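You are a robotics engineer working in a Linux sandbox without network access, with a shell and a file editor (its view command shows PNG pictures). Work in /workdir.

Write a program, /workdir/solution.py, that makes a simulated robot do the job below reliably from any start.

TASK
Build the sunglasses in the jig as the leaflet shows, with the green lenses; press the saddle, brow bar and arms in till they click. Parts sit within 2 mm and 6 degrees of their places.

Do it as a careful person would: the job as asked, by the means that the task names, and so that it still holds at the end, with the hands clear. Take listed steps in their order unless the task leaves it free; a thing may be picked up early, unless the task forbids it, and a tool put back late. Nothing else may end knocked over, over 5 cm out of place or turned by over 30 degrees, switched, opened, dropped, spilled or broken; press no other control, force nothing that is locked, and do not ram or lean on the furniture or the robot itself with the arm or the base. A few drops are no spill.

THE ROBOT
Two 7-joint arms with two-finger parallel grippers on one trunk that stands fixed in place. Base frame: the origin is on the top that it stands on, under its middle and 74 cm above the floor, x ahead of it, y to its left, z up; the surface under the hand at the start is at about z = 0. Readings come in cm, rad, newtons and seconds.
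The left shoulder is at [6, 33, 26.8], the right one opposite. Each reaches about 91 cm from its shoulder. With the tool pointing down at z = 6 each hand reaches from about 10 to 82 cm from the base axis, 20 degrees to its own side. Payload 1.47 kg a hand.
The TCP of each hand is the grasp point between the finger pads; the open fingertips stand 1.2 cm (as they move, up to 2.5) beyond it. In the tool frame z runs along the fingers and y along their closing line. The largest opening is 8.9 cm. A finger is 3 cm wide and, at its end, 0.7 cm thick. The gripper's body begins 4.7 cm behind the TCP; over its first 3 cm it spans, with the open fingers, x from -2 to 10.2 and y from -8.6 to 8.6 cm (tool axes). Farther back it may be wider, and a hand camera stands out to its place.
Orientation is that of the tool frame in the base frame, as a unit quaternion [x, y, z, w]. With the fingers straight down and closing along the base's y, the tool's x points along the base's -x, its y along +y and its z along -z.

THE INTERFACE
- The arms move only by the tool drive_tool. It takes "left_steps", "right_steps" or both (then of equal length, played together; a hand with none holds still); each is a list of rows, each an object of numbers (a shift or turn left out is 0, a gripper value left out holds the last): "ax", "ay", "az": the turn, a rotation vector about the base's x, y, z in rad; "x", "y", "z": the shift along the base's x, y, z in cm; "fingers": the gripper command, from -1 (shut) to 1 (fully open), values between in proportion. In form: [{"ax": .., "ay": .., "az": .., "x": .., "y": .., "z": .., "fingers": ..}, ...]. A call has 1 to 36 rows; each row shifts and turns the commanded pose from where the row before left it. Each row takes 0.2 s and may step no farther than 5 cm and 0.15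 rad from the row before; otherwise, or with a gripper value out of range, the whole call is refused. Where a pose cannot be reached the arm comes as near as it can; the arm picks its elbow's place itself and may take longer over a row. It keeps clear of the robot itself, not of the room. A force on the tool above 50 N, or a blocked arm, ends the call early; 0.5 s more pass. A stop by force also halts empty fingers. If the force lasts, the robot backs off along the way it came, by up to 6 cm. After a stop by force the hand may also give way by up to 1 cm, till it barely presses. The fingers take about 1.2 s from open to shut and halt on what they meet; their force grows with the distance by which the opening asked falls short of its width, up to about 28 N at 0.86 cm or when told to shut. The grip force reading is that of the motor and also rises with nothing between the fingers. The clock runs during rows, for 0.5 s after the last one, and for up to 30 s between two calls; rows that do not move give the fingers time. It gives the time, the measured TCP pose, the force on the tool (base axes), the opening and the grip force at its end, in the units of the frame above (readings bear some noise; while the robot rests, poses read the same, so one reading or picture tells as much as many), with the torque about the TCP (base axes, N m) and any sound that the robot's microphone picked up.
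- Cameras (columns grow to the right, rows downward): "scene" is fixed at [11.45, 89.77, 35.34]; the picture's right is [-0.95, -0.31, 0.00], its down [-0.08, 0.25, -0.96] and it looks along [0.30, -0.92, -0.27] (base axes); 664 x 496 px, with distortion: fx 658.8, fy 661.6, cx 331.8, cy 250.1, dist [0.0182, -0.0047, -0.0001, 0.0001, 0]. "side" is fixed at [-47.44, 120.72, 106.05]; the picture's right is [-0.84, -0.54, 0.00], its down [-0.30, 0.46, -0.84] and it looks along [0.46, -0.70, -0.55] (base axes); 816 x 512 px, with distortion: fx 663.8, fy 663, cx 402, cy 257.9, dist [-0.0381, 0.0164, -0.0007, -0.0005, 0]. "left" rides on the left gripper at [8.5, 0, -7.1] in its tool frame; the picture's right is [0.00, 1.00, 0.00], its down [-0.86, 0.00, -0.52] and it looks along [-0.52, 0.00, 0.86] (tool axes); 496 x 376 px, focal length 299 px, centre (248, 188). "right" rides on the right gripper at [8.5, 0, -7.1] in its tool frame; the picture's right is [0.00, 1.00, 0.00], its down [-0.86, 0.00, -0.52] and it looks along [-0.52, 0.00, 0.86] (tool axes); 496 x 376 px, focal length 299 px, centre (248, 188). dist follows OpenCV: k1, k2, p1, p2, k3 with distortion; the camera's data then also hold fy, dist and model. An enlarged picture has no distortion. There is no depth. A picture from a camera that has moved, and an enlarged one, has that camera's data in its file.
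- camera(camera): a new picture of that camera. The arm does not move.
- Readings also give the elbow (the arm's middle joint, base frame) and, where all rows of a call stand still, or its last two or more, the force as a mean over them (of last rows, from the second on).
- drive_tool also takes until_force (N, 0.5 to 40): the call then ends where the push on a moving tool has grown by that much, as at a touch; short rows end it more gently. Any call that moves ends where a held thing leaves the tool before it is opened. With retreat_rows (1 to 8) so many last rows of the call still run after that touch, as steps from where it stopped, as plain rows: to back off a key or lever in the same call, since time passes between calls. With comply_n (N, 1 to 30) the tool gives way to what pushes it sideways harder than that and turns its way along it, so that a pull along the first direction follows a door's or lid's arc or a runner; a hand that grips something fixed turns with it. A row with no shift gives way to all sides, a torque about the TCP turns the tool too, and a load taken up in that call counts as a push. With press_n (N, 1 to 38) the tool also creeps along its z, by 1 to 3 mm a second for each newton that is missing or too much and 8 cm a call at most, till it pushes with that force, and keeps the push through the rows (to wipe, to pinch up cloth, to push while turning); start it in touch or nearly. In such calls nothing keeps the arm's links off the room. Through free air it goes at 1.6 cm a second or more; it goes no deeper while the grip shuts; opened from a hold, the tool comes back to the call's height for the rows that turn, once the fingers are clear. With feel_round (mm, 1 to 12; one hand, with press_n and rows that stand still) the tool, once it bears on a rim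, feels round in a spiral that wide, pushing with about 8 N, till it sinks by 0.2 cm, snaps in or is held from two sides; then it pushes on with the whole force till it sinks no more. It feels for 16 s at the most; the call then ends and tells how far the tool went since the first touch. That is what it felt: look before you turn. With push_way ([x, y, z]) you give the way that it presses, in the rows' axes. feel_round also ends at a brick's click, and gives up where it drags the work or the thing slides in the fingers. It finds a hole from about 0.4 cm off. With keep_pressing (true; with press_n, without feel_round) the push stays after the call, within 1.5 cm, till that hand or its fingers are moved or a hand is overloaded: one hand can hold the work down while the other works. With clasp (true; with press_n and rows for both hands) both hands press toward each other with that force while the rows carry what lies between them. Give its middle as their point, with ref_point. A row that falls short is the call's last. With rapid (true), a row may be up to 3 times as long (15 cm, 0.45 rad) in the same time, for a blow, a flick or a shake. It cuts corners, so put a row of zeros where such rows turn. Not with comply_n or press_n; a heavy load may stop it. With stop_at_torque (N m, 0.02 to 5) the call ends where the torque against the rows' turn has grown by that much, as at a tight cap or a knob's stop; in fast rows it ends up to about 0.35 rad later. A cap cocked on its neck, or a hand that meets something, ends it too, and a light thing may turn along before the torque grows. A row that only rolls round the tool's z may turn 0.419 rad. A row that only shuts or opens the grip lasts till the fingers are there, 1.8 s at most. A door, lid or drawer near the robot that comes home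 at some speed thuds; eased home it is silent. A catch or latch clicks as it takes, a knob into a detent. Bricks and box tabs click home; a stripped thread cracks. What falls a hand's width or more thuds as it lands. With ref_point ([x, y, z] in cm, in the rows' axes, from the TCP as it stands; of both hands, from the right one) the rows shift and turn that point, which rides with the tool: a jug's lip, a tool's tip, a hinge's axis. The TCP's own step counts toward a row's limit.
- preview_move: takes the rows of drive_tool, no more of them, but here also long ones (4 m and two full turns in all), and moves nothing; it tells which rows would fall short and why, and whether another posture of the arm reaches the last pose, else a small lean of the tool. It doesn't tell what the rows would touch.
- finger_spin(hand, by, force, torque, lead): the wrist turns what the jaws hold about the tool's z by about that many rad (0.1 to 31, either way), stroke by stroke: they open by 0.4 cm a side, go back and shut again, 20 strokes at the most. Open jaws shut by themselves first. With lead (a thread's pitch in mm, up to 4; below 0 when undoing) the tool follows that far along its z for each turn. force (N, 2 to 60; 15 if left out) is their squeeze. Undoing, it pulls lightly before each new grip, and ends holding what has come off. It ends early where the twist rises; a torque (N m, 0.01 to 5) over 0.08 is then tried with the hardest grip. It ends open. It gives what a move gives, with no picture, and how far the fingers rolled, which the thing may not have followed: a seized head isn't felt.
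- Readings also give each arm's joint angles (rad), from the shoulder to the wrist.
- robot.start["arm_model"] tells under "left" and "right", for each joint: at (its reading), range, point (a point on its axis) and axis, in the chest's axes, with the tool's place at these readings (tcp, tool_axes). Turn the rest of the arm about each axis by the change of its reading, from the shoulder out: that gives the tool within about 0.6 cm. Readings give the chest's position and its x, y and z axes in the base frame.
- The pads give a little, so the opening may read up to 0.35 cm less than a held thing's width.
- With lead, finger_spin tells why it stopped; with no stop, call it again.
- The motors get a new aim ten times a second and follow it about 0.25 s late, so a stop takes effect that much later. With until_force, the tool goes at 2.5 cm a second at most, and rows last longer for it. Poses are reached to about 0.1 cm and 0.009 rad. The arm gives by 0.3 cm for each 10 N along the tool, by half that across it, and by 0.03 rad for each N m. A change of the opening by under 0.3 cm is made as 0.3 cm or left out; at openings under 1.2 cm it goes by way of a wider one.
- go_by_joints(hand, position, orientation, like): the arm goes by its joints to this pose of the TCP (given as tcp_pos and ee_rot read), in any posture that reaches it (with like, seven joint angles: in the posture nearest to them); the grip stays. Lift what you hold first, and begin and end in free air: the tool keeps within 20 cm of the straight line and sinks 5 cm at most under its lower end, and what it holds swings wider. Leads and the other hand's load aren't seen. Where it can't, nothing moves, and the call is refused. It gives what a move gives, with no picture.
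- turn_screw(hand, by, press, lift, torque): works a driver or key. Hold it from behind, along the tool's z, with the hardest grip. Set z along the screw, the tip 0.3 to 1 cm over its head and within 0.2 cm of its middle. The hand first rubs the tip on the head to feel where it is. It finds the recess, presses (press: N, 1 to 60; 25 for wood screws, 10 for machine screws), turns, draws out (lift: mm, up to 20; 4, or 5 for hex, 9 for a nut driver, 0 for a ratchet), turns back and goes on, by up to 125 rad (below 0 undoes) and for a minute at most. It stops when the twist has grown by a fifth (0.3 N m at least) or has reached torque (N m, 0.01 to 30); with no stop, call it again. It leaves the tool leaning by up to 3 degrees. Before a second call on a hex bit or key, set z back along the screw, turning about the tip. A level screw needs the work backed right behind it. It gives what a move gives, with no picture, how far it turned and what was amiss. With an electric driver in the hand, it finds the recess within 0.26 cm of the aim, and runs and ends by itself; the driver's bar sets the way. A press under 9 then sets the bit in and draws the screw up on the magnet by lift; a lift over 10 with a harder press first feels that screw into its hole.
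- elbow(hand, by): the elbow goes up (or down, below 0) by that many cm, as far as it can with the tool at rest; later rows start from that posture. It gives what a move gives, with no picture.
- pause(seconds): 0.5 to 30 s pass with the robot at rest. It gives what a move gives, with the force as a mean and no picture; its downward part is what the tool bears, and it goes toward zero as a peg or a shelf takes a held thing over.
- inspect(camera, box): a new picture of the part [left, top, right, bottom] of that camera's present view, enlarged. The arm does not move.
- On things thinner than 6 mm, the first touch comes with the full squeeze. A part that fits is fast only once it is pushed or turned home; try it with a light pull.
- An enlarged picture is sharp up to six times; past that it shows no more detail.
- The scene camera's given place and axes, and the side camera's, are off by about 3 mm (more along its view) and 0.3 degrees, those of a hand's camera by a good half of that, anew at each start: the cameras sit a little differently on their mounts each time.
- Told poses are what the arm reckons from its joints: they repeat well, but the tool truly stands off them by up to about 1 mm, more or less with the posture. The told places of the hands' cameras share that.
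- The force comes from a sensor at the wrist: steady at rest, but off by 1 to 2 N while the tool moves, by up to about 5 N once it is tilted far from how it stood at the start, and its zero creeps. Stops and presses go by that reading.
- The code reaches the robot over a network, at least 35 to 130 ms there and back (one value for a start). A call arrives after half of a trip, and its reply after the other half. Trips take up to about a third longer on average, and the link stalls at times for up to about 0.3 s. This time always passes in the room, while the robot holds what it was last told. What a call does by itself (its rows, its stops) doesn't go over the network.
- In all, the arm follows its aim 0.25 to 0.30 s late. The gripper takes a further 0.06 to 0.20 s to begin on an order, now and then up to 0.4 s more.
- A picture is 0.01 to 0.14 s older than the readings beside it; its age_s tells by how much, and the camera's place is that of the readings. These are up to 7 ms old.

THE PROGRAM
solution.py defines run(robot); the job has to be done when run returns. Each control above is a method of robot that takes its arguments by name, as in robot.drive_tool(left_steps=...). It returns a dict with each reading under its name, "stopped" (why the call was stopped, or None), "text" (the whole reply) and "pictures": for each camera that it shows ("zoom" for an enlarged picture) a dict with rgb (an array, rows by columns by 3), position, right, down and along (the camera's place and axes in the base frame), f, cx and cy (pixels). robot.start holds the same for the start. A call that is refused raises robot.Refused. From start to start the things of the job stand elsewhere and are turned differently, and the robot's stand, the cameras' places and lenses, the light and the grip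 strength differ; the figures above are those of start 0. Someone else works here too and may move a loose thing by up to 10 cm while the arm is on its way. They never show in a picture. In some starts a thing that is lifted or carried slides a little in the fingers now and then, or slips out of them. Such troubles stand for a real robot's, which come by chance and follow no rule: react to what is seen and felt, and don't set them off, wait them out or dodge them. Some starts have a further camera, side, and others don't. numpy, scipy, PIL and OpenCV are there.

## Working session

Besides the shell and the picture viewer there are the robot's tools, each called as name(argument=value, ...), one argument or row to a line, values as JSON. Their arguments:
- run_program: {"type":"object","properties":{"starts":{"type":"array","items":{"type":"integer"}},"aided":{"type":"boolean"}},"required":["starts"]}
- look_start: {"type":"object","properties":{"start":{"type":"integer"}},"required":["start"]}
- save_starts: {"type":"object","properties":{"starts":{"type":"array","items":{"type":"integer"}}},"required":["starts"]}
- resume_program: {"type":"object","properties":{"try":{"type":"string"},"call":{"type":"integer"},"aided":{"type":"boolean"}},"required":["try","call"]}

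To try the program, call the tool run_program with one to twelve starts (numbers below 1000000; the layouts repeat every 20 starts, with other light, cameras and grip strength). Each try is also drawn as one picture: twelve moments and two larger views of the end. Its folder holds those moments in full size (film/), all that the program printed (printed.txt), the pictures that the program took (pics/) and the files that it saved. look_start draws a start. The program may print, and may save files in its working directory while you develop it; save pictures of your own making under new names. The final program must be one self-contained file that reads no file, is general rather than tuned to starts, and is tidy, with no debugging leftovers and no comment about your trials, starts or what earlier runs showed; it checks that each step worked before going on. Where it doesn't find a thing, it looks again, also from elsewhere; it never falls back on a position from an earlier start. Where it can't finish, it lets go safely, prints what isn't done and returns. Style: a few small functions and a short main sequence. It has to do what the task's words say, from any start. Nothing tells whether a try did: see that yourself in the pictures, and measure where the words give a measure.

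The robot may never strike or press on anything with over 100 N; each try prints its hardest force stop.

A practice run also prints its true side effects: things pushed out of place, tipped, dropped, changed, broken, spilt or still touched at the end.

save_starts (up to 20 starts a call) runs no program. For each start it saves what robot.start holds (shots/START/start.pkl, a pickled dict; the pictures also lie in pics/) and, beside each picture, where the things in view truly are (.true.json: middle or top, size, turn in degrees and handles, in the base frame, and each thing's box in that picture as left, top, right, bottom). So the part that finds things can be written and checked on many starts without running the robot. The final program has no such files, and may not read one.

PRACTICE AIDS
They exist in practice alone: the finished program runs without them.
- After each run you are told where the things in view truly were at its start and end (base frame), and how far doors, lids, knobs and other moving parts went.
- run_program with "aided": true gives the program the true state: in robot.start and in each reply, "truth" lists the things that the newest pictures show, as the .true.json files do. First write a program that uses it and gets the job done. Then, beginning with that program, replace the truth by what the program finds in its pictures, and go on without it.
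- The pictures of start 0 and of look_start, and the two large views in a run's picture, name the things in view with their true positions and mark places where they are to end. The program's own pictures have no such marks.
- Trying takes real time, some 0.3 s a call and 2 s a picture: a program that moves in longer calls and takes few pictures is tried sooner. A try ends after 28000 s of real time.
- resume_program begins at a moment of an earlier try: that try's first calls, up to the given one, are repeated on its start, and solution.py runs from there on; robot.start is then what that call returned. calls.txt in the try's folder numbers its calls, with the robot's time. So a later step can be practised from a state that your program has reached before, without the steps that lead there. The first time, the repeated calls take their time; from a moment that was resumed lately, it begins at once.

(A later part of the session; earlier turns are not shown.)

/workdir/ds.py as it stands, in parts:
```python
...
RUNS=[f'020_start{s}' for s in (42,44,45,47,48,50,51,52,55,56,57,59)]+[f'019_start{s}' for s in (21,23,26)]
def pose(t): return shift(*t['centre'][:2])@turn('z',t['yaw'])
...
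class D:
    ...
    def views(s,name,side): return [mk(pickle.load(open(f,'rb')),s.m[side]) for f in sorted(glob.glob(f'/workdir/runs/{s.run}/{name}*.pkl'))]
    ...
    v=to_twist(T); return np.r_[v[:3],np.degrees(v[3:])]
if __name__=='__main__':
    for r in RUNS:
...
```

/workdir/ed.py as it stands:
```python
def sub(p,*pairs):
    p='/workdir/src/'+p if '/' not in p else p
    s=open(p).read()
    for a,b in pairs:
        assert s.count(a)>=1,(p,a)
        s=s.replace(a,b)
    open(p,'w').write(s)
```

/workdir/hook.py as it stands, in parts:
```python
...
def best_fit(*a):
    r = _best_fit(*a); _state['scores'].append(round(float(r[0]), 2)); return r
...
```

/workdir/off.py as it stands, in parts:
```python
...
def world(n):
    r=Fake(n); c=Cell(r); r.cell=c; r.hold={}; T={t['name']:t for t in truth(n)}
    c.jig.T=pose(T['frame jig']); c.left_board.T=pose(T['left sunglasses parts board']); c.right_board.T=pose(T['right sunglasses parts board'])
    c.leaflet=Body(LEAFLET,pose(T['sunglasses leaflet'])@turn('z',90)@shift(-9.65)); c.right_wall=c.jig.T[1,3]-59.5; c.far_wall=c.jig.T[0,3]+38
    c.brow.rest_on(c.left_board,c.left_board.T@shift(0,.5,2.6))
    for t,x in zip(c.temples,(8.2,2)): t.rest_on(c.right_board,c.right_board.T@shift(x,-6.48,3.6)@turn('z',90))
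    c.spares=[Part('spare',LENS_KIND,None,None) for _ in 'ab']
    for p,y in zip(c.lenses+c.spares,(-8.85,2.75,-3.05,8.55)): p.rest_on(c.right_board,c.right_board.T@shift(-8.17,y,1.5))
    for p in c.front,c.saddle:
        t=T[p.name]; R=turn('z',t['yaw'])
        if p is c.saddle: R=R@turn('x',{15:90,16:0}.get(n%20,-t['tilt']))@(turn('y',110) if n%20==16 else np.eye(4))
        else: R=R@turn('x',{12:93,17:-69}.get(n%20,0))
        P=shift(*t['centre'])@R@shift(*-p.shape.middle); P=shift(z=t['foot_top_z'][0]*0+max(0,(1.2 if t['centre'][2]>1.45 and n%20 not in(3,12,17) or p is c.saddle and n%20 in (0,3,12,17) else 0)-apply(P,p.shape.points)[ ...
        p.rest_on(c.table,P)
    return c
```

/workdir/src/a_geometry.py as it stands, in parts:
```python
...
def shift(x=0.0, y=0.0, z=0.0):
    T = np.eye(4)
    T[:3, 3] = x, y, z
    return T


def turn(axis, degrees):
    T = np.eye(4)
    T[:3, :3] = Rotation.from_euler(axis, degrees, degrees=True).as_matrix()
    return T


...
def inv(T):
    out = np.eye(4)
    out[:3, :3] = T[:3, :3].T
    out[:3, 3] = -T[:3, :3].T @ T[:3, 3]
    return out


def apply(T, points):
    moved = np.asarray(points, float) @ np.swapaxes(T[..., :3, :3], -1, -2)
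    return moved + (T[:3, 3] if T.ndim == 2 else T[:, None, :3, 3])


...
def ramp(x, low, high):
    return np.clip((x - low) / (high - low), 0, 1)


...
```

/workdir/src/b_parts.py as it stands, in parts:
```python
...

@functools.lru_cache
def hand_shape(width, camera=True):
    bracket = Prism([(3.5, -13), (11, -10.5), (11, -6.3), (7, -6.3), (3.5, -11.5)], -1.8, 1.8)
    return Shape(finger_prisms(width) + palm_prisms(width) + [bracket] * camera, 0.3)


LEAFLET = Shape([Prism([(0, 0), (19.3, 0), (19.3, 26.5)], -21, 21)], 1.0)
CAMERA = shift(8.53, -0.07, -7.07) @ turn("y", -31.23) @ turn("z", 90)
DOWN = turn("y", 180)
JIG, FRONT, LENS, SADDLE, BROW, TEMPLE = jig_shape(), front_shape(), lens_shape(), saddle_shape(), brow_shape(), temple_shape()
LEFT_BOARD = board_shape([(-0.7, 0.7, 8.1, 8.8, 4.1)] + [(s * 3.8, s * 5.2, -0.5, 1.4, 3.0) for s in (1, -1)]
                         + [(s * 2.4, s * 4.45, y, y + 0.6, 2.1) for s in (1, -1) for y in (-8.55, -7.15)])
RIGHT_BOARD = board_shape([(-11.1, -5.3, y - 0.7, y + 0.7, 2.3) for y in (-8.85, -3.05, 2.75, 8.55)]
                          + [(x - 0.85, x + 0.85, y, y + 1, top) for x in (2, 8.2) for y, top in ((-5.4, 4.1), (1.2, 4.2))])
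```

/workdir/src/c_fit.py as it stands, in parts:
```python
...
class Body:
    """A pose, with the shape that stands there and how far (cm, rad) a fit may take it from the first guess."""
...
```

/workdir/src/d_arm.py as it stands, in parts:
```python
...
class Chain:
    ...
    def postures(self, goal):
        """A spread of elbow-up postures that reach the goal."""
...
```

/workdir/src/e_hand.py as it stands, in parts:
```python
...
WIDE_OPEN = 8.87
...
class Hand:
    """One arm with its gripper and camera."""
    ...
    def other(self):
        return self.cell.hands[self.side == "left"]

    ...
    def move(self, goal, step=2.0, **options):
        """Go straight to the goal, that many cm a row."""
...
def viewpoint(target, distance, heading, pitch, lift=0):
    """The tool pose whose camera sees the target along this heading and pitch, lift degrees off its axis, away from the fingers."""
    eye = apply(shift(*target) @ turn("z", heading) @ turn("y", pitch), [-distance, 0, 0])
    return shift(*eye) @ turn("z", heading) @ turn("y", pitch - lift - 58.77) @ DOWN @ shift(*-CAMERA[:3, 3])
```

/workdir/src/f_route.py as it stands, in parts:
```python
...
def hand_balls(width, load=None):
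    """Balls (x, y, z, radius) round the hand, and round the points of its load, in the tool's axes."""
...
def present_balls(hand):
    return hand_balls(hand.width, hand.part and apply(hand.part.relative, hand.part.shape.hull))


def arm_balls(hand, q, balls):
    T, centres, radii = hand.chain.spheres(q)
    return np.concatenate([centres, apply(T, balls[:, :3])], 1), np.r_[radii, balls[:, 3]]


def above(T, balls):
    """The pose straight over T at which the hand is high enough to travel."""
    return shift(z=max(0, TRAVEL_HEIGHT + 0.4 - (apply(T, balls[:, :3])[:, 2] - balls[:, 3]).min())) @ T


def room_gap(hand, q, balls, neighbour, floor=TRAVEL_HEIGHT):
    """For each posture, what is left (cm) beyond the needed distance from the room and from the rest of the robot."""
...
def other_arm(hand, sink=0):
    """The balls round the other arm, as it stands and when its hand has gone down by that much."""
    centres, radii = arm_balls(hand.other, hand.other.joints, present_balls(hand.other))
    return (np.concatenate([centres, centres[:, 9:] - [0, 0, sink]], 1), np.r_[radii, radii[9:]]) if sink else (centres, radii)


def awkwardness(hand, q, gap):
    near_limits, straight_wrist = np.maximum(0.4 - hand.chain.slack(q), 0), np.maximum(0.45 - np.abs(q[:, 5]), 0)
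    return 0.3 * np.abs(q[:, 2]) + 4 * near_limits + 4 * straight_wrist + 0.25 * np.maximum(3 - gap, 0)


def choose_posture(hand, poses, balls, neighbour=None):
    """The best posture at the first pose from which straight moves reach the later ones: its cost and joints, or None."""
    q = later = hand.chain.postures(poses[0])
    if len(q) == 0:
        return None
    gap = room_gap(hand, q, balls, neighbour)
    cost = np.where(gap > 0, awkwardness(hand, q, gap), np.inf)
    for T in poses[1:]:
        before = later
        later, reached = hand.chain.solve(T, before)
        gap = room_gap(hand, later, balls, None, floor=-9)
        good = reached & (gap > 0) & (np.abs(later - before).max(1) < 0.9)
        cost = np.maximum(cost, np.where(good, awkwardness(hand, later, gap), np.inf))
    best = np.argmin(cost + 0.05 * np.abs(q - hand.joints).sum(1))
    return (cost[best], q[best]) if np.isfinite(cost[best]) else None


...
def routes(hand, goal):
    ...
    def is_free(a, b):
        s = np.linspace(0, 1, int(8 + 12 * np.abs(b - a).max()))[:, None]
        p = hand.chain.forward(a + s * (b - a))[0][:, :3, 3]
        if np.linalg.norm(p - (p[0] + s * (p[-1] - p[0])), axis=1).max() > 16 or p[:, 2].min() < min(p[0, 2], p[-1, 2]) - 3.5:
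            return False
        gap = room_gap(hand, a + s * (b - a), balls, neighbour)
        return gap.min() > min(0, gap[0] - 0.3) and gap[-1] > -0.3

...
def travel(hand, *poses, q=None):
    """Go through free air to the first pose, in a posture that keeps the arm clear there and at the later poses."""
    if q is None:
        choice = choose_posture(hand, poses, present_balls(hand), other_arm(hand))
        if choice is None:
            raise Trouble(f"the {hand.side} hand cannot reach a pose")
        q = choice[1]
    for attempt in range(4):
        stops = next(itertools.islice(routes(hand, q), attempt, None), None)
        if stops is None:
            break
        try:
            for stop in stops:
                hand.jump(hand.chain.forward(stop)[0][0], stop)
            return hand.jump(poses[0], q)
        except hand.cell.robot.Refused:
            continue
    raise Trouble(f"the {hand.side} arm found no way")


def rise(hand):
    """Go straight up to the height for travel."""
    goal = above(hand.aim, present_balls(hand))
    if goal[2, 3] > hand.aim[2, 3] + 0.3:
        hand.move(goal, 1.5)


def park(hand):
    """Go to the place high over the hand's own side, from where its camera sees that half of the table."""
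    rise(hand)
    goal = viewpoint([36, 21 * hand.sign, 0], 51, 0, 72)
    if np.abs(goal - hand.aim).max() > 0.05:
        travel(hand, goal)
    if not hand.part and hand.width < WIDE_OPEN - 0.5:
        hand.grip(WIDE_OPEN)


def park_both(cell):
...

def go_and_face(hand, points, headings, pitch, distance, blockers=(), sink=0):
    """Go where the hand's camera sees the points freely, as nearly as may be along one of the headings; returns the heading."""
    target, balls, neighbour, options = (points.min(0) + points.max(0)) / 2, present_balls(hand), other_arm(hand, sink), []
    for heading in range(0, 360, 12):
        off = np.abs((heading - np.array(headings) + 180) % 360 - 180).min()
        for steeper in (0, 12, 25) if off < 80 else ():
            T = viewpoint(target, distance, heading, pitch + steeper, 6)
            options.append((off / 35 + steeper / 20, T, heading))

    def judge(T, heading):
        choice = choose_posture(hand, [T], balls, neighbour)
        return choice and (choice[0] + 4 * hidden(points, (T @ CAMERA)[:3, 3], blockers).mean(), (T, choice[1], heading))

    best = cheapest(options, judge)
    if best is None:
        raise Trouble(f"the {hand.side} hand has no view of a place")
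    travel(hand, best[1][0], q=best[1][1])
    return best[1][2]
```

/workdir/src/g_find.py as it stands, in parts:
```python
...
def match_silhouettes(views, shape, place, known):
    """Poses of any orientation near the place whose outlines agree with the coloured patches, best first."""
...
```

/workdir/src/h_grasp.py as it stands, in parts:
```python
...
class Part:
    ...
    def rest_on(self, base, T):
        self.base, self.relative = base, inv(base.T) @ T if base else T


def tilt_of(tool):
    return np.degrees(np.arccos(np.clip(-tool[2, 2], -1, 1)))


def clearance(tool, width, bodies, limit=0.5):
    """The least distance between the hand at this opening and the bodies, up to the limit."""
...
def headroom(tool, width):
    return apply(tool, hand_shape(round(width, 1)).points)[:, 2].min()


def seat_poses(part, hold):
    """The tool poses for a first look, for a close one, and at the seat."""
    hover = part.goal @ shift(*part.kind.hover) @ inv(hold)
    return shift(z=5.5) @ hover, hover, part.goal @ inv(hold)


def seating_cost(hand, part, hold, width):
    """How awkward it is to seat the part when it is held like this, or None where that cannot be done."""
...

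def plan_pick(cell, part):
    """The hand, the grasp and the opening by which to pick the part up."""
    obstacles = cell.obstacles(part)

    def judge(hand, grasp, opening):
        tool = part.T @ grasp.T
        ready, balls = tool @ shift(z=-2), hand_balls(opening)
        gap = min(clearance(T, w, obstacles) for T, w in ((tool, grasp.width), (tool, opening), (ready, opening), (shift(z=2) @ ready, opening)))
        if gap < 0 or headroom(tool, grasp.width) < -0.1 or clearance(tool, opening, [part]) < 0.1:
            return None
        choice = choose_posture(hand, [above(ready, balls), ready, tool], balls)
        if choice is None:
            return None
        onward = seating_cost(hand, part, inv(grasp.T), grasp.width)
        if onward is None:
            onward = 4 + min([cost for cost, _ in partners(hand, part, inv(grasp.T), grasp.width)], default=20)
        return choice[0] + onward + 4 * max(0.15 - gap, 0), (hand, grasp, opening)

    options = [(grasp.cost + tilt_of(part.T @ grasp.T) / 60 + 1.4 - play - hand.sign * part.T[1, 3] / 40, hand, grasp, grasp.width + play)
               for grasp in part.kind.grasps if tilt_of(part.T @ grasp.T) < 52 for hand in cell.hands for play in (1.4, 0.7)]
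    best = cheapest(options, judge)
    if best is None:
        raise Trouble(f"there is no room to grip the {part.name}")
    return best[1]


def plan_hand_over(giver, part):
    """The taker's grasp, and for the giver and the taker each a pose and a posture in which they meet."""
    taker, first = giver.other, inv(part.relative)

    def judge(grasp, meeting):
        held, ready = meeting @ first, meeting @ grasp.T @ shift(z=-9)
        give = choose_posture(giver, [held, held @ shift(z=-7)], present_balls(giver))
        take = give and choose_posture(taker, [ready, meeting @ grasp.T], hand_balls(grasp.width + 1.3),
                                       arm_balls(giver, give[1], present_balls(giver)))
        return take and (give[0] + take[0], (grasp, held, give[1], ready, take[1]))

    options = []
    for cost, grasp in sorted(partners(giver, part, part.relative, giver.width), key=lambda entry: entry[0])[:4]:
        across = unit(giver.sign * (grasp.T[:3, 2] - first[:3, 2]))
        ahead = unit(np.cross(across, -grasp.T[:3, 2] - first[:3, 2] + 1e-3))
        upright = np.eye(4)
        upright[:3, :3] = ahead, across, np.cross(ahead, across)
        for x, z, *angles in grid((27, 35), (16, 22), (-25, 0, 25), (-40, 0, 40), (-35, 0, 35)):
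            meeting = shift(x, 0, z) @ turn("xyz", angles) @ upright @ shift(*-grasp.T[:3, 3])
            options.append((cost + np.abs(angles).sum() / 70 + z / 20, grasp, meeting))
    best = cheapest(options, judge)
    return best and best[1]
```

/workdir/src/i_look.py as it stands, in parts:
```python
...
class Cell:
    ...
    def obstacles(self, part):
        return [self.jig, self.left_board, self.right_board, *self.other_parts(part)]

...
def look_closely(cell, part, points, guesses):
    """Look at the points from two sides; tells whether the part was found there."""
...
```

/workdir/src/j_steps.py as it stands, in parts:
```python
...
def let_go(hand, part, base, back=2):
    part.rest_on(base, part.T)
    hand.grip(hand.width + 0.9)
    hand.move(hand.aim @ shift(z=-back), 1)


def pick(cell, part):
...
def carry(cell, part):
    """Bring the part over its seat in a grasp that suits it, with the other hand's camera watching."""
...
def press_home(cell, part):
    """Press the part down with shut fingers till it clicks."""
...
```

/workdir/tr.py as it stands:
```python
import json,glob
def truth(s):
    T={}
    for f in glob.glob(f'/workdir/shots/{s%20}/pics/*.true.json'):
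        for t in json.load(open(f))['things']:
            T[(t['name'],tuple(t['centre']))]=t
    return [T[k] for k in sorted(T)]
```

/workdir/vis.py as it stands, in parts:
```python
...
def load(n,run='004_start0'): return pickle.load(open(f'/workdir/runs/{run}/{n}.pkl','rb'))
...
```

```bash
cd /workdir && python - <<'EOF'
from ed import sub
sub('f_route.py',
('''    return 0.3 * np.abs(q[:, 2]) + 4 * near_limits + 4 * straight_wrist + 0.25 * np.maximum(3 - gap, 0)''',
'''    flipped_wrist = ramp(np.abs(q[:, 4]), 1.4, 2.4) + (q[:, 5] < 0)
    return 0.3 * np.abs(q[:, 2]) + 3 * near_limits + 3 * straight_wrist + flipped_wrist + 0.25 * np.maximum(3 - gap, 0)'''),
('''    """The best posture at the first pose from which straight moves reach the later ones: its cost and joints, or None."""
''','''    """The cost and joints of the best posture at the first pose from which straight moves reach the later ones, or None.

    The other arm counts as parked, unless its balls are given."""
'''),
('gap = room_gap(hand, q, balls, neighbour)\n    cost','gap = room_gap(hand, q, balls, neighbour or parked_arm(hand.other))\n    cost'),
('''def awkwardness(''','''@functools.lru_cache
def parking(hand):
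    """The pose and posture high over the hand's own side, from where its camera sees that half of the table."""
    T = viewpoint([36, 28 * hand.sign, 0], 51, 0, 72)
    q = hand.chain.postures(T)
    return T, q[(np.abs(q[:, 2]) + np.abs(q[:, 4])).argmin()]


def parked_arm(hand):
    return arm_balls(hand, parking(hand)[1], hand_balls(WIDE_OPEN))


def awkwardness('''),
('''    """Go to the place high over the hand's own side, from where its camera sees that half of the table."""
    rise(hand)
    goal = viewpoint([36, 21 * hand.sign, 0], 51, 0, 72)
    if np.abs(goal - hand.aim).max() > 0.05:
        travel(hand, goal)''','''    rise(hand)
    goal, q = parking(hand)
    if np.abs(goal - hand.aim).max() > 0.05:
        travel(hand, goal, q=q)'''),
('for attempt in range(4):','for attempt in range(12):'),
('''        gap = room_gap(hand, a + s * (b - a), balls, neighbour)
''','''        if hand.part and p[:, 0].max() > max(p[0, 0], p[-1, 0], 44) + 2:
            return False
        gap = room_gap(hand, a + s * (b - a), balls, neighbour)
'''))
EOF
cat > t_plan.py <<'EOF'
from off import *
import off
def gname(p,g): return 'g%d'%[x is g for x in p.kind.grasps].index(True)
off.coverage=lambda *a:1
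Hand.zoom=lambda *a:None
notes=[]
def fake_measure(c,p,first=False):
    if first: notes.append('M')
off.measure=fake_measure
def wrap(name,f2):
    f=getattr(off,name)
    def g(*a,**k):
        r=f(*a,**k); f2(r,*a,**k); return r
    setattr(off,name,g)
wrap('plan_pick',lambda r,c,p:(notes.append('%s %s o%.1f t%.0f'%(r[0].side[0],gname(p,r[1]),r[2]-r[1].width,tilt_of(p.T@r[1].T))),c.robot.hold.update({r[0].side:r[1].width})))
wrap('plan_hand_over',lambda r,g,p:(notes.append('HO '+(gname(p,r[0]) if r else 'none')),r and g.cell.robot.hold.update({g.other.side:r[0].width})))
wrap('go_and_face',lambda r,h,pts,hd,*a,**k:k.get('sink') and notes.append('obs %d(%d) t%.0f'%(r,hd[0]%180,tilt_of(h.T))))
wrap('let_go',lambda r,h,*a:h.cell.robot.hold.clear())
off.recognise=lambda c,p,*a:p.T
def one(c,p):
    notes.clear(); t=time.time(); j=c.robot.jumps
    try:
        off.look_closely(c,p,p.hull,[p.T]); off.pick(c,p); off.carry(c,p); h=p.base; h.move(seat_poses(p,p.relative)[2]); off.let_go(h,p,p.host); rise(h)
        if p.kind.presses: off.press_home(c,p)
    except Trouble as e: notes.append('!!!!!!'+str(e)); c.robot.hold.clear()
    p.rest_on(p.host,p.goal); p.done=True
    return '%s: %s j%d %.0fs'%(p.name.split()[-1],' '.join(notes),c.robot.jumps-j,time.time()-t)
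if __name__=='__main__':
  for n in map(int,sys.argv[1:]):
    c=world(n); park_both(c)
    print(n,' | '.join(one(c,p) for p in c.parts),flush=True)
EOF
(OMP_NUM_THREADS=1 python t_plan.py 0 1 2 3 4 5 6 7 8 9 > v/p1.txt 2>&1 & OMP_NUM_THREADS=1 python t_plan.py 10 11 12 13 14 15 16 17 18 19 > v/p2.txt 2>&1; wait); cat v/p1.txt v/p2.txt
```

```text
0 front: l g1 o1.4 t0 obs 180(0) t40 M j6 2s | lens: r g6 o1.4 t20 obs 180(0) t40 M j8 2s | lens: r g0 o1.4 t0 obs 180(0) t40 M j9 1s | saddle: l g15 o1.4 t12 HO g1 M obs 264(90) t40 M j14 5s | bar: l g1 o1.4 t0 obs 180(0) t40 M j11 0s | arm: r g5 o1.4 t0 obs 264(90) t40 M j9 1s | arm: r g7 o1.4 t0 obs 264(90) t40 M j9 1s
1 front: l g0 o1.4 t0 obs 180(0) t40 M j6 1s | lens: r g0 o1.4 t0 obs 180(0) t40 M j8 1s | lens: r g0 o1.4 t0 obs 180(0) t40 M j8 1s | saddle: l g15 o1.4 t12 HO g1 M obs 264(90) t40 M j14 3s | bar: l g0 o1.4 t0 obs 180(0) t40 M j11 0s | arm: r g6 o1.4 t0 obs 264(90) t40 M j9 1s | arm: r g6 o1.4 t0 obs 264(90) t40 M j9 1s
2 front: l g1 o1.4 t0 obs 180(0) t40 M j6 2s | lens: r g6 o1.4 t20 obs 180(0) t40 M j8 1s | lens: r g0 o1.4 t0 obs 180(0) t40 M j8 1s | saddle: l g15 o1.4 t12 HO g1 M obs 264(90) t40 M j15 3s | bar: l g0 o1.4 t0 obs 180(0) t40 M j11 0s | arm: r g7 o1.4 t0 obs 264(90) t40 M j9 1s | arm: r g6 o1.4 t0 obs 264(90) t40 M j9 1s
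Traceback (most recent call last):
  File "/workdir/t_plan.py", line 30, in <module>
    c=world(n); park_both(c)
                ~~~~~~~~~^^^
  File "/workdir/src/f_route.py", line 171, in park_both
    park(hand)
    ~~~~^^^^^^
  File "/workdir/src/f_route.py", line 160, in park
    travel(hand, goal, q=q)
    ~~~~~~^^^^^^^^^^^^^^^^^
  File "/workdir/src/f_route.py", line 146, in travel
    raise Trouble(f"the {hand.side} arm found no way")
off.Trouble: the right arm found no way
10 front: l g1 o1.4 t0 obs 180(0) t40 M j6 1s | lens: r g0 o1.4 t0 obs 180(0) t40 M j8 1s | lens: r g0 o1.4 t0 obs 180(0) t40 M j8 1s | saddle: l g15 o1.4 t12 HO g1 M obs 264(90) t40 M j14 5s | bar: l g0 o1.4 t0 obs 180(0) t40 M j11 0s | arm: r g7 o1.4 t0 obs 264(90) t40 M j9 1s | arm: r g6 o1.4 t0 obs 264(90) t40 M j9 1s
11 front: l g0 o1.4 t0 obs 180(0) t40 M j6 0s | lens: r g1 o1.4 t0 obs 180(0) t40 M j8 1s | lens: r g0 o1.4 t0 obs 180(0) t40 M j8 1s | saddle: l g15 o1.4 t12 HO g5 M obs 276(90) t40 M j14 4s | bar: l g0 o1.4 t0 obs 180(0) t40 M j11 0s | arm: r g7 o1.4 t0 obs 264(90) t40 M j9 1s | arm: r g7 o1.4 t0 obs 264(90) t40 M j9 1s
12 front: !!!!!!there is no room to grip the frame front j2 2s | lens: r g6 o1.4 t20 obs 180(0) t40 M j7 1s | lens: r g0 o1.4 t0 obs 180(0) t40 M j9 1s | saddle: l g15 o1.4 t12 HO g1 M obs 264(90) t40 M j13 3s | bar: l g1 o1.4 t0 obs 180(0) t40 M j11 1s | arm: r g5 o1.4 t0 obs 264(90) t40 M j9 1s | arm: r g5 o1.4 t0 obs 264(90) t40 M j9 1s
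13 front: l g0 o1.4 t0 obs 180(0) t40 M j6 0s | lens: r g6 o1.4 t20 obs 180(0) t40 M j8 1s | lens: r g0 o1.4 t0 obs 180(0) t40 M j9 1s | saddle: l g14 o1.4 t12 HO g1 M obs 264(90) t40 M j13 3s | bar: l g1 o1.4 t0 obs 180(0) t40 M j11 0s | arm: r g6 o1.4 t0 obs 264(90) t40 M j9 1s | arm: r g7 o1.4 t0 obs 264(90) t40 M j9 1s
14 front: l g0 o1.4 t0 obs 180(0) t40 M j6 1s | lens: r g0 o1.4 t0 obs 180(0) t40 M j8 1s | lens: r g0 o1.4 t0 obs 180(0) t40 M j8 1s | saddle: l g15 o1.4 t12 HO g1 M obs 264(90) t40 M j14 4s | bar: l g0 o1.4 t0 obs 180(0) t40 M j11 0s | arm: r g5 o1.4 t0 obs 264(90) t40 M j9 1s | arm: r g5 o1.4 t0 obs 264(90) t40 M j9 1s
15 front: l g0 o1.4 t0 obs 180(0) t40 M j6 1s | lens: r g1 o1.4 t0 obs 180(0) t40 M j8 1s | lens: r g0 o1.4 t0 obs 180(0) t40 M j8 1s | saddle: l g0 o1.4 t35 obs 84(90) t40 M j14 1s | bar: l g0 o1.4 t0 obs 180(0) t40 M j11 0s | arm: r g5 o1.4 t0 obs 264(90) t40 M j9 1s | arm: r g7 o1.4 t0 obs 264(90) t40 M j10 1s
16 front: l g12 o1.4 t25 obs 180(0) t40 M j6 4s | lens: l g1 o1.4 t0 obs 180(0) t40 M j11 1s | lens: r g1 o1.4 t0 obs 180(0) t40 M j8 1s | saddle: l g24 o1.4 t10 HO g1 M obs 60(90) t15 M j15 9s | bar: l g1 o1.4 t0 obs 180(0) t40 M j9 1s | arm: !!!!!!there is no room to grip the temple arm j3 2s | arm: !!!!!!there is no room to grip the temple arm j2 2s
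17 front: l g28 o1.4 t44 obs 108(90) t40 M j7 2s | lens: r g6 o1.4 t20 obs 180(0) t40 M j7 1s | lens: r g0 o1.4 t0 obs 180(0) t40 M j9 1s | saddle: !!!!!!there is no room to grip the nose saddle j4 1s | bar: l g0 o1.4 t0 obs 180(179) t40 M j11 0s | arm: r g5 o1.4 t0 obs 264(90) t40 M j9 1s | arm: r g7 o1.4 t0 obs 264(90) t40 M j9 1s
18 front: l g26 o1.4 t40 HO none !!!!!!the frame front could not be gripped in a way that suits its seat j5 15s | lens: l g1 o1.4 t0 obs 180(0) t40 M j9 1s | lens: r g1 o1.4 t0 obs 180(0) t40 M j8 1s | saddle: l g14 o1.4 t12 HO g1 M obs 60(90) t15 M j15 3s | bar: l g1 o1.4 t0 obs 180(0) t40 M j9 1s | arm: !!!!!!there is no room to grip the temple arm j3 1s | arm: !!!!!!there is no room to grip the temple arm j2 1s
19 front: l g0 o1.4 t0 obs 180(0) t40 M j6 1s | lens: r g1 o1.4 t0 obs 180(0) t40 M j8 1s | lens: r g0 o1.4 t0 obs 180(0) t40 M j8 1s | saddle: !!!!!!there is no room to grip the nose saddle j6 1s | bar: l g0 o1.4 t0 obs 180(179) t40 M j11 0s | arm: r g5 o1.4 t0 obs 264(90) t40 M j9 1s | arm: r g5 o1.4 t0 obs 264(90) t40 M j9 1s
```

```bash
cd /workdir && cat > t_poses.py <<'EOF'
from ds import *
out={}
for nm,sh,pic in ('frame front',FRONT,'front'),('nose saddle',SADDLE,'saddle'):
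  for r in RUNS:
    d=D(r); V=d.views(pic,'left')
    bl=[d.jig,Body(LEFT_BOARD,pose(d.T['left sunglasses parts board']))]
    c=np.array(d.T[nm]['centre'])
    G=match_silhouettes(V,sh,np.r_[c[:2],2],[])
    s,T=best_fit(V,sh,[g@turn('z',f) for g in G for f in (0,180)],bl,[.5]*3+[.2]*3)
    T=shift(*(c-apply(T,sh.middle)))@T; out[d.n%20,nm]=T
    print(d.n%20,nm,d.T[nm]['yaw'],d.T[nm]['tilt'],Rotation.from_matrix(T[:3,:3]).as_euler('ZYX',degrees=True).round(),c,'low %.2f'%apply(T,sh.points)[:,2].min())
pickle.dump(out,open('v/poses.pkl','wb'))
for n in 0,9,13,14,18:
    T={t['name']:t for t in truth(n)}; print(n,[(T[k]['centre'],T[k]['yaw'],T[k].get('tilt')) for k in ('frame front','nose saddle','left sunglasses parts board','right sunglasses parts board','frame jig')])
EOF
python t_poses.py
```

```text
2 frame front 88.0 0 [88.  0. -0.] [25.7 29.4  3.1] low 1.20
4 frame front -93.0 0 [-93.   0.  -0.] [26.5 28.4  3.1] low 1.19
5 frame front -97.0 0 [-97.   0.  -0.] [23.9 34.7  3.1] low 1.19
7 frame front -91.0 0 [-91.  -0.  -0.] [24.4 26.6  3.1] low 1.18
8 frame front 107.0 0 [107.   0.   1.] [32.9 33.1  3.1] low 1.17
10 frame front -130.0 0 [-130.   -0.   -0.] [31.4 32.5  3.1] low 1.20
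11 frame front 99.0 0 [98.  0.  0.] [34.6 22.1  3.1] low 1.19
12 frame front -148.0 93 [-148.   -0.  -92.] [37.4 17.9  1. ] low 0.06
15 frame front -96.0 0 [-96.   0.  -0.] [30.3 37.8  3.1] low 1.19
16 frame front 96.0 0 [96.  0.  0.] [22.3 30.9  3.1] low 1.19
17 frame front -170.0 69 [-170.    0.  -70.] [31.2 14.9  0.5] low -0.06
19 frame front -71.0 0 [-71.  -0.  -0.] [30.2 29.3  3.1] low 1.19
1 frame front -54.0 0 [-54.   0.   0.] [31.7 36.1  3.1] low 1.20
3 frame front -172.0 0 [-172.   -0.   -1.] [39.7 24.9  1.9] low 0.00
6 frame front -87.0 0 [-87.  -0.  -1.] [30.9 39.1  3.1] low 1.20
2 nose saddle -128.0 72 [-128.   -0.   72.] [40.6 32.8  1.5] low 1.19
4 nose saddle 9.0 72 [ 9. -1. 72.] [37.9 29.8  1.5] low 1.17
5 nose saddle 59.0 72 [60.  1. 72.] [39.  37.9  1.5] low 1.17
7 nose saddle -178.0 72 [-178.    0.   73.] [40.8 18.9  1.5] low 1.19
8 nose saddle -37.0 69 [-37.   4.  69.] [49.  36.6  1.5] low 1.03
10 nose saddle 169.0 72 [169.   1.  72.] [41.8 28.7  1.5] low 1.18
11 nose saddle -157.0 72 [-157.   -0.   73.] [41.3 19.5  1.5] low 1.19
12 nose saddle 157.0 72 [157.   1.  73.] [26.6 26.6  1.5] low 1.18
15 nose saddle 54.0 90 [ 54.   0. -90.] [32.4 19.6  0.6] low -0.03
16 nose saddle 18.0 110 [ 17.  71. 179.] [26.9 14.7  0.9] low 0.03
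17 nose saddle 81.0 72 [81.  1. 72.] [33.1 22.5  1.5] low 1.17
19 nose saddle -79.0 42 [-79.   0.  42.] [49.8 28.3  0.9] low -0.02
1 nose saddle -19.0 72 [-19.  -1.  72.] [43.5 34.8  1.5] low 1.18
3 nose saddle -5.0 72 [-4. -0. 72.] [31.3 37.2  1.5] low 1.19
6 nose saddle 99.0 72 [98.  0. 73.] [49.1 33.5  1.5] low 1.19
0 [([29.3, 35.3, 3.1], -106.0, 0), ([39.6, 21.0, 1.5], -125.0, 72), ([36.0, 33.4, 2.1], -106.0, 0), ([33.3, -28.3, 2.1], -88.0, 0), ([35.9, 0.5, 2.9], -90.0, 0)]
9 [([24.3, 29.0, 3.1], -93.0, 0), ([40.3, 35.1, 1.5], 106.0, 72), ([31.2, 28.7, 2.1], -93.0, 0), ([28.5, -25.0, 2.1], -92.0, 0), ([30.9, 0.5, 2.9], -90.0, 0)]
13 [([44.4, 20.4, 3.1], -66.0, 0), ([28.3, 23.7, 1.5], -18.0, 72), ([35.1, 30.6, 2.1], -94.0, 0), ([31.8, -26.9, 2.1], -92.0, 0), ([35.9, 0.5, 2.9], -90.0, 0)]
14 [([28.8, 32.8, 3.1], -109.0, 0), ([43.0, 22.8, 1.5], 13.0, 72), ([35.4, 30.5, 2.1], -109.0, 0), ([35.6, -26.7, 2.1], -97.0, 0), ([35.9, 0.5, 2.9], -90.0, 0)]
18 [([19.9, 33.1, 3.1], 74.0, 0), ([36.8, 41.7, 1.5], 78.0, 72), ([25.8, 33.4, 2.1], -95.0, 0), ([27.2, -25.6, 2.1], -82.0, 0), ([25.9, 0.5, 2.9], -90.0, 0)]
```

```bash
cd /workdir && python - <<'EOF'
s=open('off.py').read()
a=s.index("        t=T[p.name]; R=turn"); b=s.index("        p.rest_on(c.table,P)")
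s=s[:a]+'''        t=T[p.name]; P=pickle.load(open('/workdir/v/poses.pkl','rb')).get((n%20,p.name))
        if P is None: P=shift(*t['centre'])@turn('z',t['yaw'])@turn('x',t['tilt'])@shift(*-p.shape.middle)
'''+s[b:]
open('off.py','w').write(s)
EOF
cat > t_p.py <<'EOF'
from off import *
def why(c,p):
  obs=c.obstacles(p)
  for i,g in enumerate(p.kind.grasps):
    tool=p.T@g.T
    if tilt_of(tool)>56: continue
    for play in 1.4,.7:
        op=g.width+play; ready=tool@shift(z=-2); b=hand_balls(op)
        gap=min(clearance(T, w, obs) for T, w in ((tool, g.width), (tool, op), (ready, op), (shift(z=2) @ ready, op)))
        r=[choose_posture(h,[above(ready,b),ready,tool],b) for h in c.hands]; s=[seating_cost(h,p,inv(g.T),g.width) for h in c.hands]
        print(i,'t%.0f play %.1f gap %.2f head %.2f self %.2f'%(tilt_of(tool),play,gap,headroom(tool,g.width),clearance(tool,op,[p])),[x and round(x[0],2) for x in r],[x and round(x,2) for x in s])
if __name__=='__main__':
  c=world(3); print([h.joints for h in c.hands],[h.T[:3,3] for h in c.hands],c.right_wall)
  h=c.hands[1]; park(c.hands[0]); q=np.array([h.joints,parking(h)[1]]); print(q,room_gap(h,q,present_balls(h),other_arm(h)))
  c=world(16); print(c.right_wall,c.temples[0].T[:3,3]); why(c,c.temples[0]); why(c,c.front)
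  c=world(12); why(c,c.front)
  c=world(18); why(c,c.front)
EOF
python t_p.py
```

```text
[array([ 1.54, -0.94, -0.78,  2.11, -0.62,  1.76, -2.26]), array([ 0.85, -0.3 , -0.2 ,  2.13, -0.06,  1.3 , -2.46])] [array([37.91, 26.65, 35.08]), array([ 37.79, -10.13,  29.99])] -49.0
[[ 0.85 -0.3  -0.2   2.13 -0.06  1.3  -2.46]
 [ 0.18 -0.64  0.    2.09  0.05  1.92 -2.95]] [-1.44 -1.83]
-59.0 [ 21.51 -35.43   3.6 ]
0 t0 play 1.4 gap -0.35 head 3.75 self 0.50 [None, None] [None, None]
0 t0 play 0.7 gap -0.35 head 3.75 self 0.33 [None, None] [None, None]
1 t0 play 1.4 gap -0.35 head 3.75 self 0.50 [None, None] [None, None]
1 t0 play 0.7 gap -0.35 head 3.75 self 0.33 [None, None] [None, None]
2 t33 play 1.4 gap 0.11 head 3.73 self 0.50 [None, None] [np.float64(0.17), None]
2 t33 play 0.7 gap 0.07 head 3.73 self 0.33 [None, None] [np.float64(0.17), None]
3 t33 play 1.4 gap 0.11 head 3.73 self 0.50 [None, None] [np.float64(0.41), None]
3 t33 play 0.7 gap 0.07 head 3.73 self 0.33 [None, None] [np.float64(0.41), None]
4 t0 play 1.4 gap 0.10 head 4.20 self 0.50 [None, None] [None, None]
4 t0 play 0.7 gap 0.07 head 4.20 self 0.33 [None, None] [None, None]
5 t0 play 1.4 gap 0.10 head 4.20 self 0.50 [None, None] [None, None]
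5 t0 play 0.7 gap 0.07 head 4.20 self 0.33 [None, None] [None, None]
6 t0 play 1.4 gap 0.22 head 3.60 self 0.50 [None, None] [None, None]
6 t0 play 0.7 gap 0.22 head 3.60 self 0.33 [None, None] [None, None]
7 t0 play 1.4 gap 0.22 head 3.60 self 0.50 [None, None] [None, None]
7 t0 play 0.7 gap 0.22 head 3.60 self 0.33 [None, None] [None, None]
0 t0 play 1.4 gap 0.50 head 3.19 self 0.50 [None, None] [np.float64(0.25), np.float64(0.0)]
0 t0 play 0.7 gap 0.50 head 3.19 self 0.35 [None, None] [np.float64(0.25), np.float64(0.0)]
1 t0 play 1.4 gap 0.50 head 3.19 self 0.50 [None, None] [np.float64(0.0), np.float64(0.28)]
1 t0 play 0.7 gap 0.50 head 3.19 self 0.35 [None, None] [np.float64(0.0), np.float64(0.28)]
2 t0 play 1.4 gap 0.50 head 3.94 self 0.50 [None, None] [np.float64(0.2), np.float64(0.0)]
2 t0 play 0.7 gap 0.50 head 3.94 self 0.35 [None, None] [np.float64(0.2), np.float64(0.0)]
3 t0 play 1.4 gap 0.50 head 3.94 self 0.50 [None, None] [np.float64(0.0), np.float64(0.28)]
3 t0 play 0.7 gap 0.50 head 3.94 self 0.35 [None, None] [np.float64(0.0), np.float64(0.28)]
4 t0 play 1.4 gap 0.50 head 3.19 self 0.50 [None, None] [np.float64(0.28), np.float64(0.0)]
4 t0 play 0.7 gap 0.50 head 3.19 self 0.35 [None, None] [np.float64(0.28), np.float64(0.0)]
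5 t0 play 1.4 gap 0.50 head 3.19 self 0.50 [None, None] [np.float64(0.0), np.float64(0.25)]
5 t0 play 0.7 gap 0.50 head 3.19 self 0.35 [None, None] [np.float64(0.0), np.float64(0.25)]
6 t25 play 1.4 gap 0.50 head 2.85 self 0.50 [None, None] [np.float64(0.74), np.float64(0.78)]
6 t25 play 0.7 gap 0.50 head 2.85 self 0.35 [None, None] [np.float64(0.74), np.float64(0.78)]
7 t25 play 1.4 gap 0.50 head 2.85 self 0.50 [None, None] [np.float64(0.01), np.float64(0.78)]
7 t25 play 0.7 gap 0.50 head 2.85 self 0.35 [None, None] [np.float64(0.01), np.float64(0.78)]
8 t0 play 1.4 gap 0.50 head 2.19 self 0.30 [None, None] [np.float64(0.38), np.float64(0.05)]
8 t0 play 0.7 gap 0.50 head 2.19 self 0.30 [None, None] [np.float64(0.38), np.float64(0.05)]
9 t0 play 1.4 gap 0.50 head 2.19 self 0.30 [None, None] [np.float64(0.0), np.float64(0.09)]
9 t0 play 0.7 gap 0.50 head 2.19 self 0.30 [None, None] [np.float64(0.0), np.float64(0.09)]
10 t0 play 1.4 gap 0.50 head 3.19 self 0.50 [None, None] [np.float64(0.18), np.float64(0.0)]
10 t0 play 0.7 gap 0.50 head 3.19 self 0.35 [None, None] [np.float64(0.18), np.float64(0.0)]
11 t0 play 1.4 gap 0.50 head 3.19 self 0.50 [None, None] [np.float64(0.0), np.float64(0.31)]
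11 t0 play 0.7 gap 0.50 head 3.19 self 0.35 [None, None] [np.float64(0.0), np.float64(0.31)]
12 t25 play 1.4 gap 0.50 head 2.85 self 0.50 [np.float64(0.96), None] [np.float64(0.93), np.float64(0.01)]
12 t25 play 0.7 gap 0.50 head 2.85 self 0.35 [np.float64(0.96), None] [np.float64(0.93), np.float64(0.01)]
13 t25 play 1.4 gap 0.50 head 2.85 self 0.50 [np.float64(0.96), None] [np.float64(0.86), np.float64(0.73)]
13 t25 play 0.7 gap 0.50 head 2.85 self 0.35 [np.float64(0.96), None] [np.float64(0.86), np.float64(0.73)]
14 t0 play 1.4 gap 0.45 head 2.19 self 0.30 [None, None] [np.float64(0.14), np.float64(0.0)]
14 t0 play 0.7 gap 0.50 head 2.19 self 0.30 [None, None] [np.float64(0.14), np.float64(0.0)]
15 t0 play 1.4 gap 0.45 head 2.19 self 0.30 [None, None] [np.float64(0.14), np.float64(0.41)]
15 t0 play 0.7 gap 0.50 head 2.19 self 0.30 [None, None] [np.float64(0.14), np.float64(0.41)]
16 t55 play 1.4 gap 0.06 head 2.14 self 0.50 [None, None] [np.float64(0.12), np.float64(0.12)]
16 t55 play 0.7 gap 0.06 head 2.14 self 0.21 [None, None] [np.float64(0.12), np.float64(0.12)]
17 t55 play 1.4 gap 0.06 head -0.61 self 0.50 [None, None] [None, None]
17 t55 play 0.7 gap 0.06 head -0.61 self 0.21 [None, None] [None, None]
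18 t40 play 1.4 gap 0.50 head 2.65 self 0.50 [None, None] [np.float64(0.04), np.float64(0.04)]
18 t40 play 0.7 gap 0.50 head 2.65 self 0.27 [None, None] [np.float64(0.04), np.float64(0.04)]
19 t40 play 1.4 gap 0.50 head 2.65 self 0.50 [None, None] [np.float64(0.02), np.float64(0.02)]
19 t40 play 0.7 gap 0.50 head 2.65 self 0.27 [None, None] [np.float64(0.02), np.float64(0.02)]
20 t25 play 1.4 gap 0.50 head 3.20 self 0.50 [None, None] [np.float64(0.01), np.float64(0.01)]
20 t25 play 0.7 gap 0.50 head 3.20 self 0.28 [None, None] [np.float64(0.01), np.float64(0.01)]
21 t25 play 1.4 gap 0.50 head 3.20 self 0.50 [None, None] [np.float64(0.01), np.float64(0.01)]
21 t25 play 0.7 gap 0.50 head 3.20 self 0.28 [None, None] [np.float64(0.01), np.float64(0.01)]
24 t55 play 1.4 gap -0.58 head -0.81 self 0.50 [np.float64(0.01), None] [None, None]
24 t55 play 0.7 gap -0.58 head -0.81 self 0.21 [np.float64(0.01), None] [None, None]
25 t55 play 1.4 gap 0.50 head 2.12 self 0.50 [np.float64(0.6), None] [None, None]
25 t55 play 0.7 gap 0.50 head 2.12 self 0.21 [np.float64(0.6), None] [None, None]
26 t40 play 1.4 gap 0.50 head 2.62 self 0.50 [np.float64(0.01), None] [None, None]
26 t40 play 0.7 gap 0.50 head 2.62 self 0.27 [np.float64(0.01), None] [None, None]
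27 t40 play 1.4 gap 0.50 head 2.62 self 0.50 [np.float64(0.71), None] [None, None]
27 t40 play 0.7 gap 0.50 head 2.62 self 0.27 [np.float64(0.71), None] [None, None]
28 t25 play 1.4 gap 0.50 head 3.16 self 0.50 [np.float64(0.25), None] [None, None]
28 t25 play 0.7 gap 0.50 head 3.16 self 0.28 [np.float64(0.25), None] [None, None]
29 t25 play 1.4 gap 0.50 head 3.16 self 0.50 [np.float64(0.51), None] [None, None]
29 t25 play 0.7 gap 0.50 head 3.16 self 0.28 [np.float64(0.51), None] [None, None]
24 t37 play 1.4 gap 0.50 head 1.24 self 0.50 [np.float64(0.24), np.float64(0.01)] [None, None]
24 t37 play 0.7 gap 0.50 head 1.24 self 0.21 [np.float64(0.24), np.float64(0.01)] [None, None]
25 t37 play 1.4 gap 0.50 head 1.24 self 0.50 [np.float64(0.02), np.float64(0.01)] [None, None]
25 t37 play 0.7 gap 0.50 head 1.24 self 0.21 [np.float64(0.02), np.float64(0.01)] [None, None]
26 t52 play 1.4 gap -0.17 head 1.10 self 0.50 [np.float64(0.19), np.float64(0.02)] [np.float64(0.65), np.float64(0.65)]
26 t52 play 0.7 gap -0.17 head 1.10 self 0.27 [np.float64(0.19), np.float64(0.02)] [np.float64(0.65), np.float64(0.65)]
27 t52 play 1.4 gap -1.23 head -0.99 self 0.50 [np.float64(0.01), np.float64(0.01)] [np.float64(0.65), np.float64(0.65)]
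27 t52 play 0.7 gap -1.23 head -0.99 self 0.27 [np.float64(0.01), np.float64(0.01)] [np.float64(0.65), np.float64(0.65)]
30 t2 play 1.4 gap 0.50 head 1.16 self 0.50 [np.float64(0.0), np.float64(0.0)] [None, None]
30 t2 play 0.7 gap 0.50 head 1.16 self 0.21 [np.float64(0.0), np.float64(0.0)] [None, None]
31 t2 play 1.4 gap 0.50 head 1.16 self 0.50 [np.float64(0.0), np.float64(0.0)] [None, None]
31 t2 play 0.7 gap 0.50 head 1.16 self 0.21 [np.float64(0.0), np.float64(0.0)] [None, None]
34 t2 play 1.4 gap -0.30 head 0.87 self 0.24 [np.float64(0.0), np.float64(0.02)] [None, None]
34 t2 play 0.7 gap -0.10 head 0.87 self 0.15 [np.float64(0.0), np.float64(0.02)] [None, None]
35 t2 play 1.4 gap -0.30 head 0.87 self 0.24 [np.float64(0.0), np.float64(0.0)] [None, None]
35 t2 play 0.7 gap -0.10 head 0.87 self 0.15 [np.float64(0.0), np.float64(0.0)] [None, None]
38 t2 play 1.4 gap 0.39 head 0.84 self 0.24 [np.float64(0.0), np.float64(0.1)] [None, None]
38 t2 play 0.7 gap 0.50 head 0.84 self 0.15 [np.float64(0.0), np.float64(0.1)] [None, None]
39 t2 play 1.4 gap 0.39 head 0.84 self 0.24 [np.float64(0.0), np.float64(0.0)] [None, None]
39 t2 play 0.7 gap 0.50 head 0.84 self 0.15 [np.float64(0.0), np.float64(0.0)] [None, None]
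0 t0 play 1.4 gap 0.50 head 3.20 self 0.50 [None, None] [np.float64(0.25), np.float64(0.0)]
0 t0 play 0.7 gap 0.50 head 3.20 self 0.35 [None, None] [np.float64(0.25), np.float64(0.0)]
1 t0 play 1.4 gap 0.50 head 3.20 self 0.50 [None, None] [np.float64(0.0), np.float64(0.28)]
1 t0 play 0.7 gap 0.50 head 3.20 self 0.35 [None, None] [np.float64(0.0), np.float64(0.28)]
2 t0 play 1.4 gap 0.50 head 3.95 self 0.50 [None, None] [np.float64(0.2), np.float64(0.0)]
2 t0 play 0.7 gap 0.50 head 3.95 self 0.35 [None, None] [np.float64(0.2), np.float64(0.0)]
3 t0 play 1.4 gap 0.50 head 3.95 self 0.50 [None, None] [np.float64(0.0), np.float64(0.28)]
3 t0 play 0.7 gap 0.50 head 3.95 self 0.35 [None, None] [np.float64(0.0), np.float64(0.28)]
4 t0 play 1.4 gap 0.50 head 3.20 self 0.50 [None, None] [np.float64(0.28), np.float64(0.0)]
4 t0 play 0.7 gap 0.50 head 3.20 self 0.35 [None, None] [np.float64(0.28), np.float64(0.0)]
5 t0 play 1.4 gap 0.50 head 3.20 self 0.50 [None, None] [np.float64(0.0), np.float64(0.25)]
5 t0 play 0.7 gap 0.50 head 3.20 self 0.35 [None, None] [np.float64(0.0), np.float64(0.25)]
6 t25 play 1.4 gap 0.50 head 2.86 self 0.50 [None, None] [np.float64(0.74), np.float64(0.78)]
6 t25 play 0.7 gap 0.50 head 2.86 self 0.35 [None, None] [np.float64(0.74), np.float64(0.78)]
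7 t25 play 1.4 gap 0.50 head 2.86 self 0.50 [None, None] [np.float64(0.01), np.float64(0.78)]
7 t25 play 0.7 gap 0.50 head 2.86 self 0.35 [None, None] [np.float64(0.01), np.float64(0.78)]
8 t0 play 1.4 gap 0.18 head 2.20 self 0.30 [None, None] [np.float64(0.38), np.float64(0.05)]
8 t0 play 0.7 gap 0.50 head 2.20 self 0.30 [None, None] [np.float64(0.38), np.float64(0.05)]
9 t0 play 1.4 gap 0.18 head 2.20 self 0.30 [None, None] [np.float64(0.0), np.float64(0.09)]
9 t0 play 0.7 gap 0.50 head 2.20 self 0.30 [None, None] [np.float64(0.0), np.float64(0.09)]
10 t0 play 1.4 gap 0.50 head 3.20 self 0.50 [None, None] [np.float64(0.18), np.float64(0.0)]
10 t0 play 0.7 gap 0.50 head 3.20 self 0.35 [None, None] [np.float64(0.18), np.float64(0.0)]
11 t0 play 1.4 gap 0.50 head 3.20 self 0.50 [None, None] [np.float64(0.0), np.float64(0.31)]
11 t0 play 0.7 gap 0.50 head 3.20 self 0.35 [None, None] [np.float64(0.0), np.float64(0.31)]
12 t25 play 1.4 gap 0.50 head 2.86 self 0.50 [None, None] [np.float64(0.93), np.float64(0.01)]
12 t25 play 0.7 gap 0.50 head 2.86 self 0.35 [None, None] [np.float64(0.93), np.float64(0.01)]
13 t25 play 1.4 gap 0.50 head 2.86 self 0.50 [None, None] [np.float64(0.86), np.float64(0.73)]
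13 t25 play 0.7 gap 0.50 head 2.86 self 0.35 [None, None] [np.float64(0.86), np.float64(0.73)]
14 t0 play 1.4 gap 0.07 head 2.20 self 0.30 [None, None] [np.float64(0.14), np.float64(0.0)]
14 t0 play 0.7 gap 0.07 head 2.20 self 0.30 [None, None] [np.float64(0.14), np.float64(0.0)]
15 t0 play 1.4 gap 0.07 head 2.20 self 0.30 [None, None] [np.float64(0.14), np.float64(0.41)]
15 t0 play 0.7 gap 0.07 head 2.20 self 0.30 [None, None] [np.float64(0.14), np.float64(0.41)]
16 t55 play 1.4 gap 0.09 head 2.13 self 0.50 [None, None] [np.float64(0.12), np.float64(0.12)]
16 t55 play 0.7 gap 0.05 head 2.13 self 0.21 [None, None] [np.float64(0.12), np.float64(0.12)]
17 t55 play 1.4 gap 0.09 head -0.71 self 0.50 [None, None] [None, None]
17 t55 play 0.7 gap 0.05 head -0.71 self 0.21 [None, None] [None, None]
18 t40 play 1.4 gap 0.50 head 2.64 self 0.50 [None, None] [np.float64(0.04), np.float64(0.04)]
18 t40 play 0.7 gap 0.50 head 2.64 self 0.27 [None, None] [np.float64(0.04), np.float64(0.04)]
19 t40 play 1.4 gap 0.50 head 2.64 self 0.50 [None, None] [np.float64(0.02), np.float64(0.02)]
19 t40 play 0.7 gap 0.50 head 2.64 self 0.27 [None, None] [np.float64(0.02), np.float64(0.02)]
20 t25 play 1.4 gap 0.50 head 3.18 self 0.50 [None, None] [np.float64(0.01), np.float64(0.01)]
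20 t25 play 0.7 gap 0.50 head 3.18 self 0.28 [None, None] [np.float64(0.01), np.float64(0.01)]
21 t25 play 1.4 gap 0.50 head 3.18 self 0.50 [None, None] [np.float64(0.01), np.float64(0.01)]
21 t25 play 0.7 gap 0.50 head 3.18 self 0.28 [None, None] [np.float64(0.01), np.float64(0.01)]
24 t55 play 1.4 gap -0.58 head -0.71 self 0.50 [np.float64(0.01), np.float64(0.02)] [None, None]
24 t55 play 0.7 gap -0.58 head -0.71 self 0.21 [np.float64(0.01), np.float64(0.02)] [None, None]
25 t55 play 1.4 gap 0.50 head 2.13 self 0.50 [np.float64(0.63), np.float64(0.02)] [None, None]
25 t55 play 0.7 gap 0.50 head 2.13 self 0.21 [np.float64(0.63), np.float64(0.02)] [None, None]
26 t40 play 1.4 gap 0.50 head 2.64 self 0.50 [np.float64(0.01), np.float64(0.12)] [None, None]
26 t40 play 0.7 gap 0.50 head 2.64 self 0.27 [np.float64(0.01), np.float64(0.12)] [None, None]
27 t40 play 1.4 gap 0.50 head 2.64 self 0.50 [np.float64(0.5), np.float64(0.12)] [None, None]
27 t40 play 0.7 gap 0.50 head 2.64 self 0.27 [np.float64(0.5), np.float64(0.12)] [None, None]
28 t25 play 1.4 gap 0.50 head 3.18 self 0.50 [np.float64(0.53), np.float64(1.08)] [None, None]
28 t25 play 0.7 gap 0.50 head 3.18 self 0.28 [np.float64(0.53), np.float64(1.09)] [None, None]
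29 t25 play 1.4 gap 0.50 head 3.18 self 0.50 [np.float64(0.96), np.float64(1.08)] [None, None]
29 t25 play 0.7 gap 0.50 head 3.18 self 0.28 [np.float64(0.96), np.float64(1.09)] [None, None]
```

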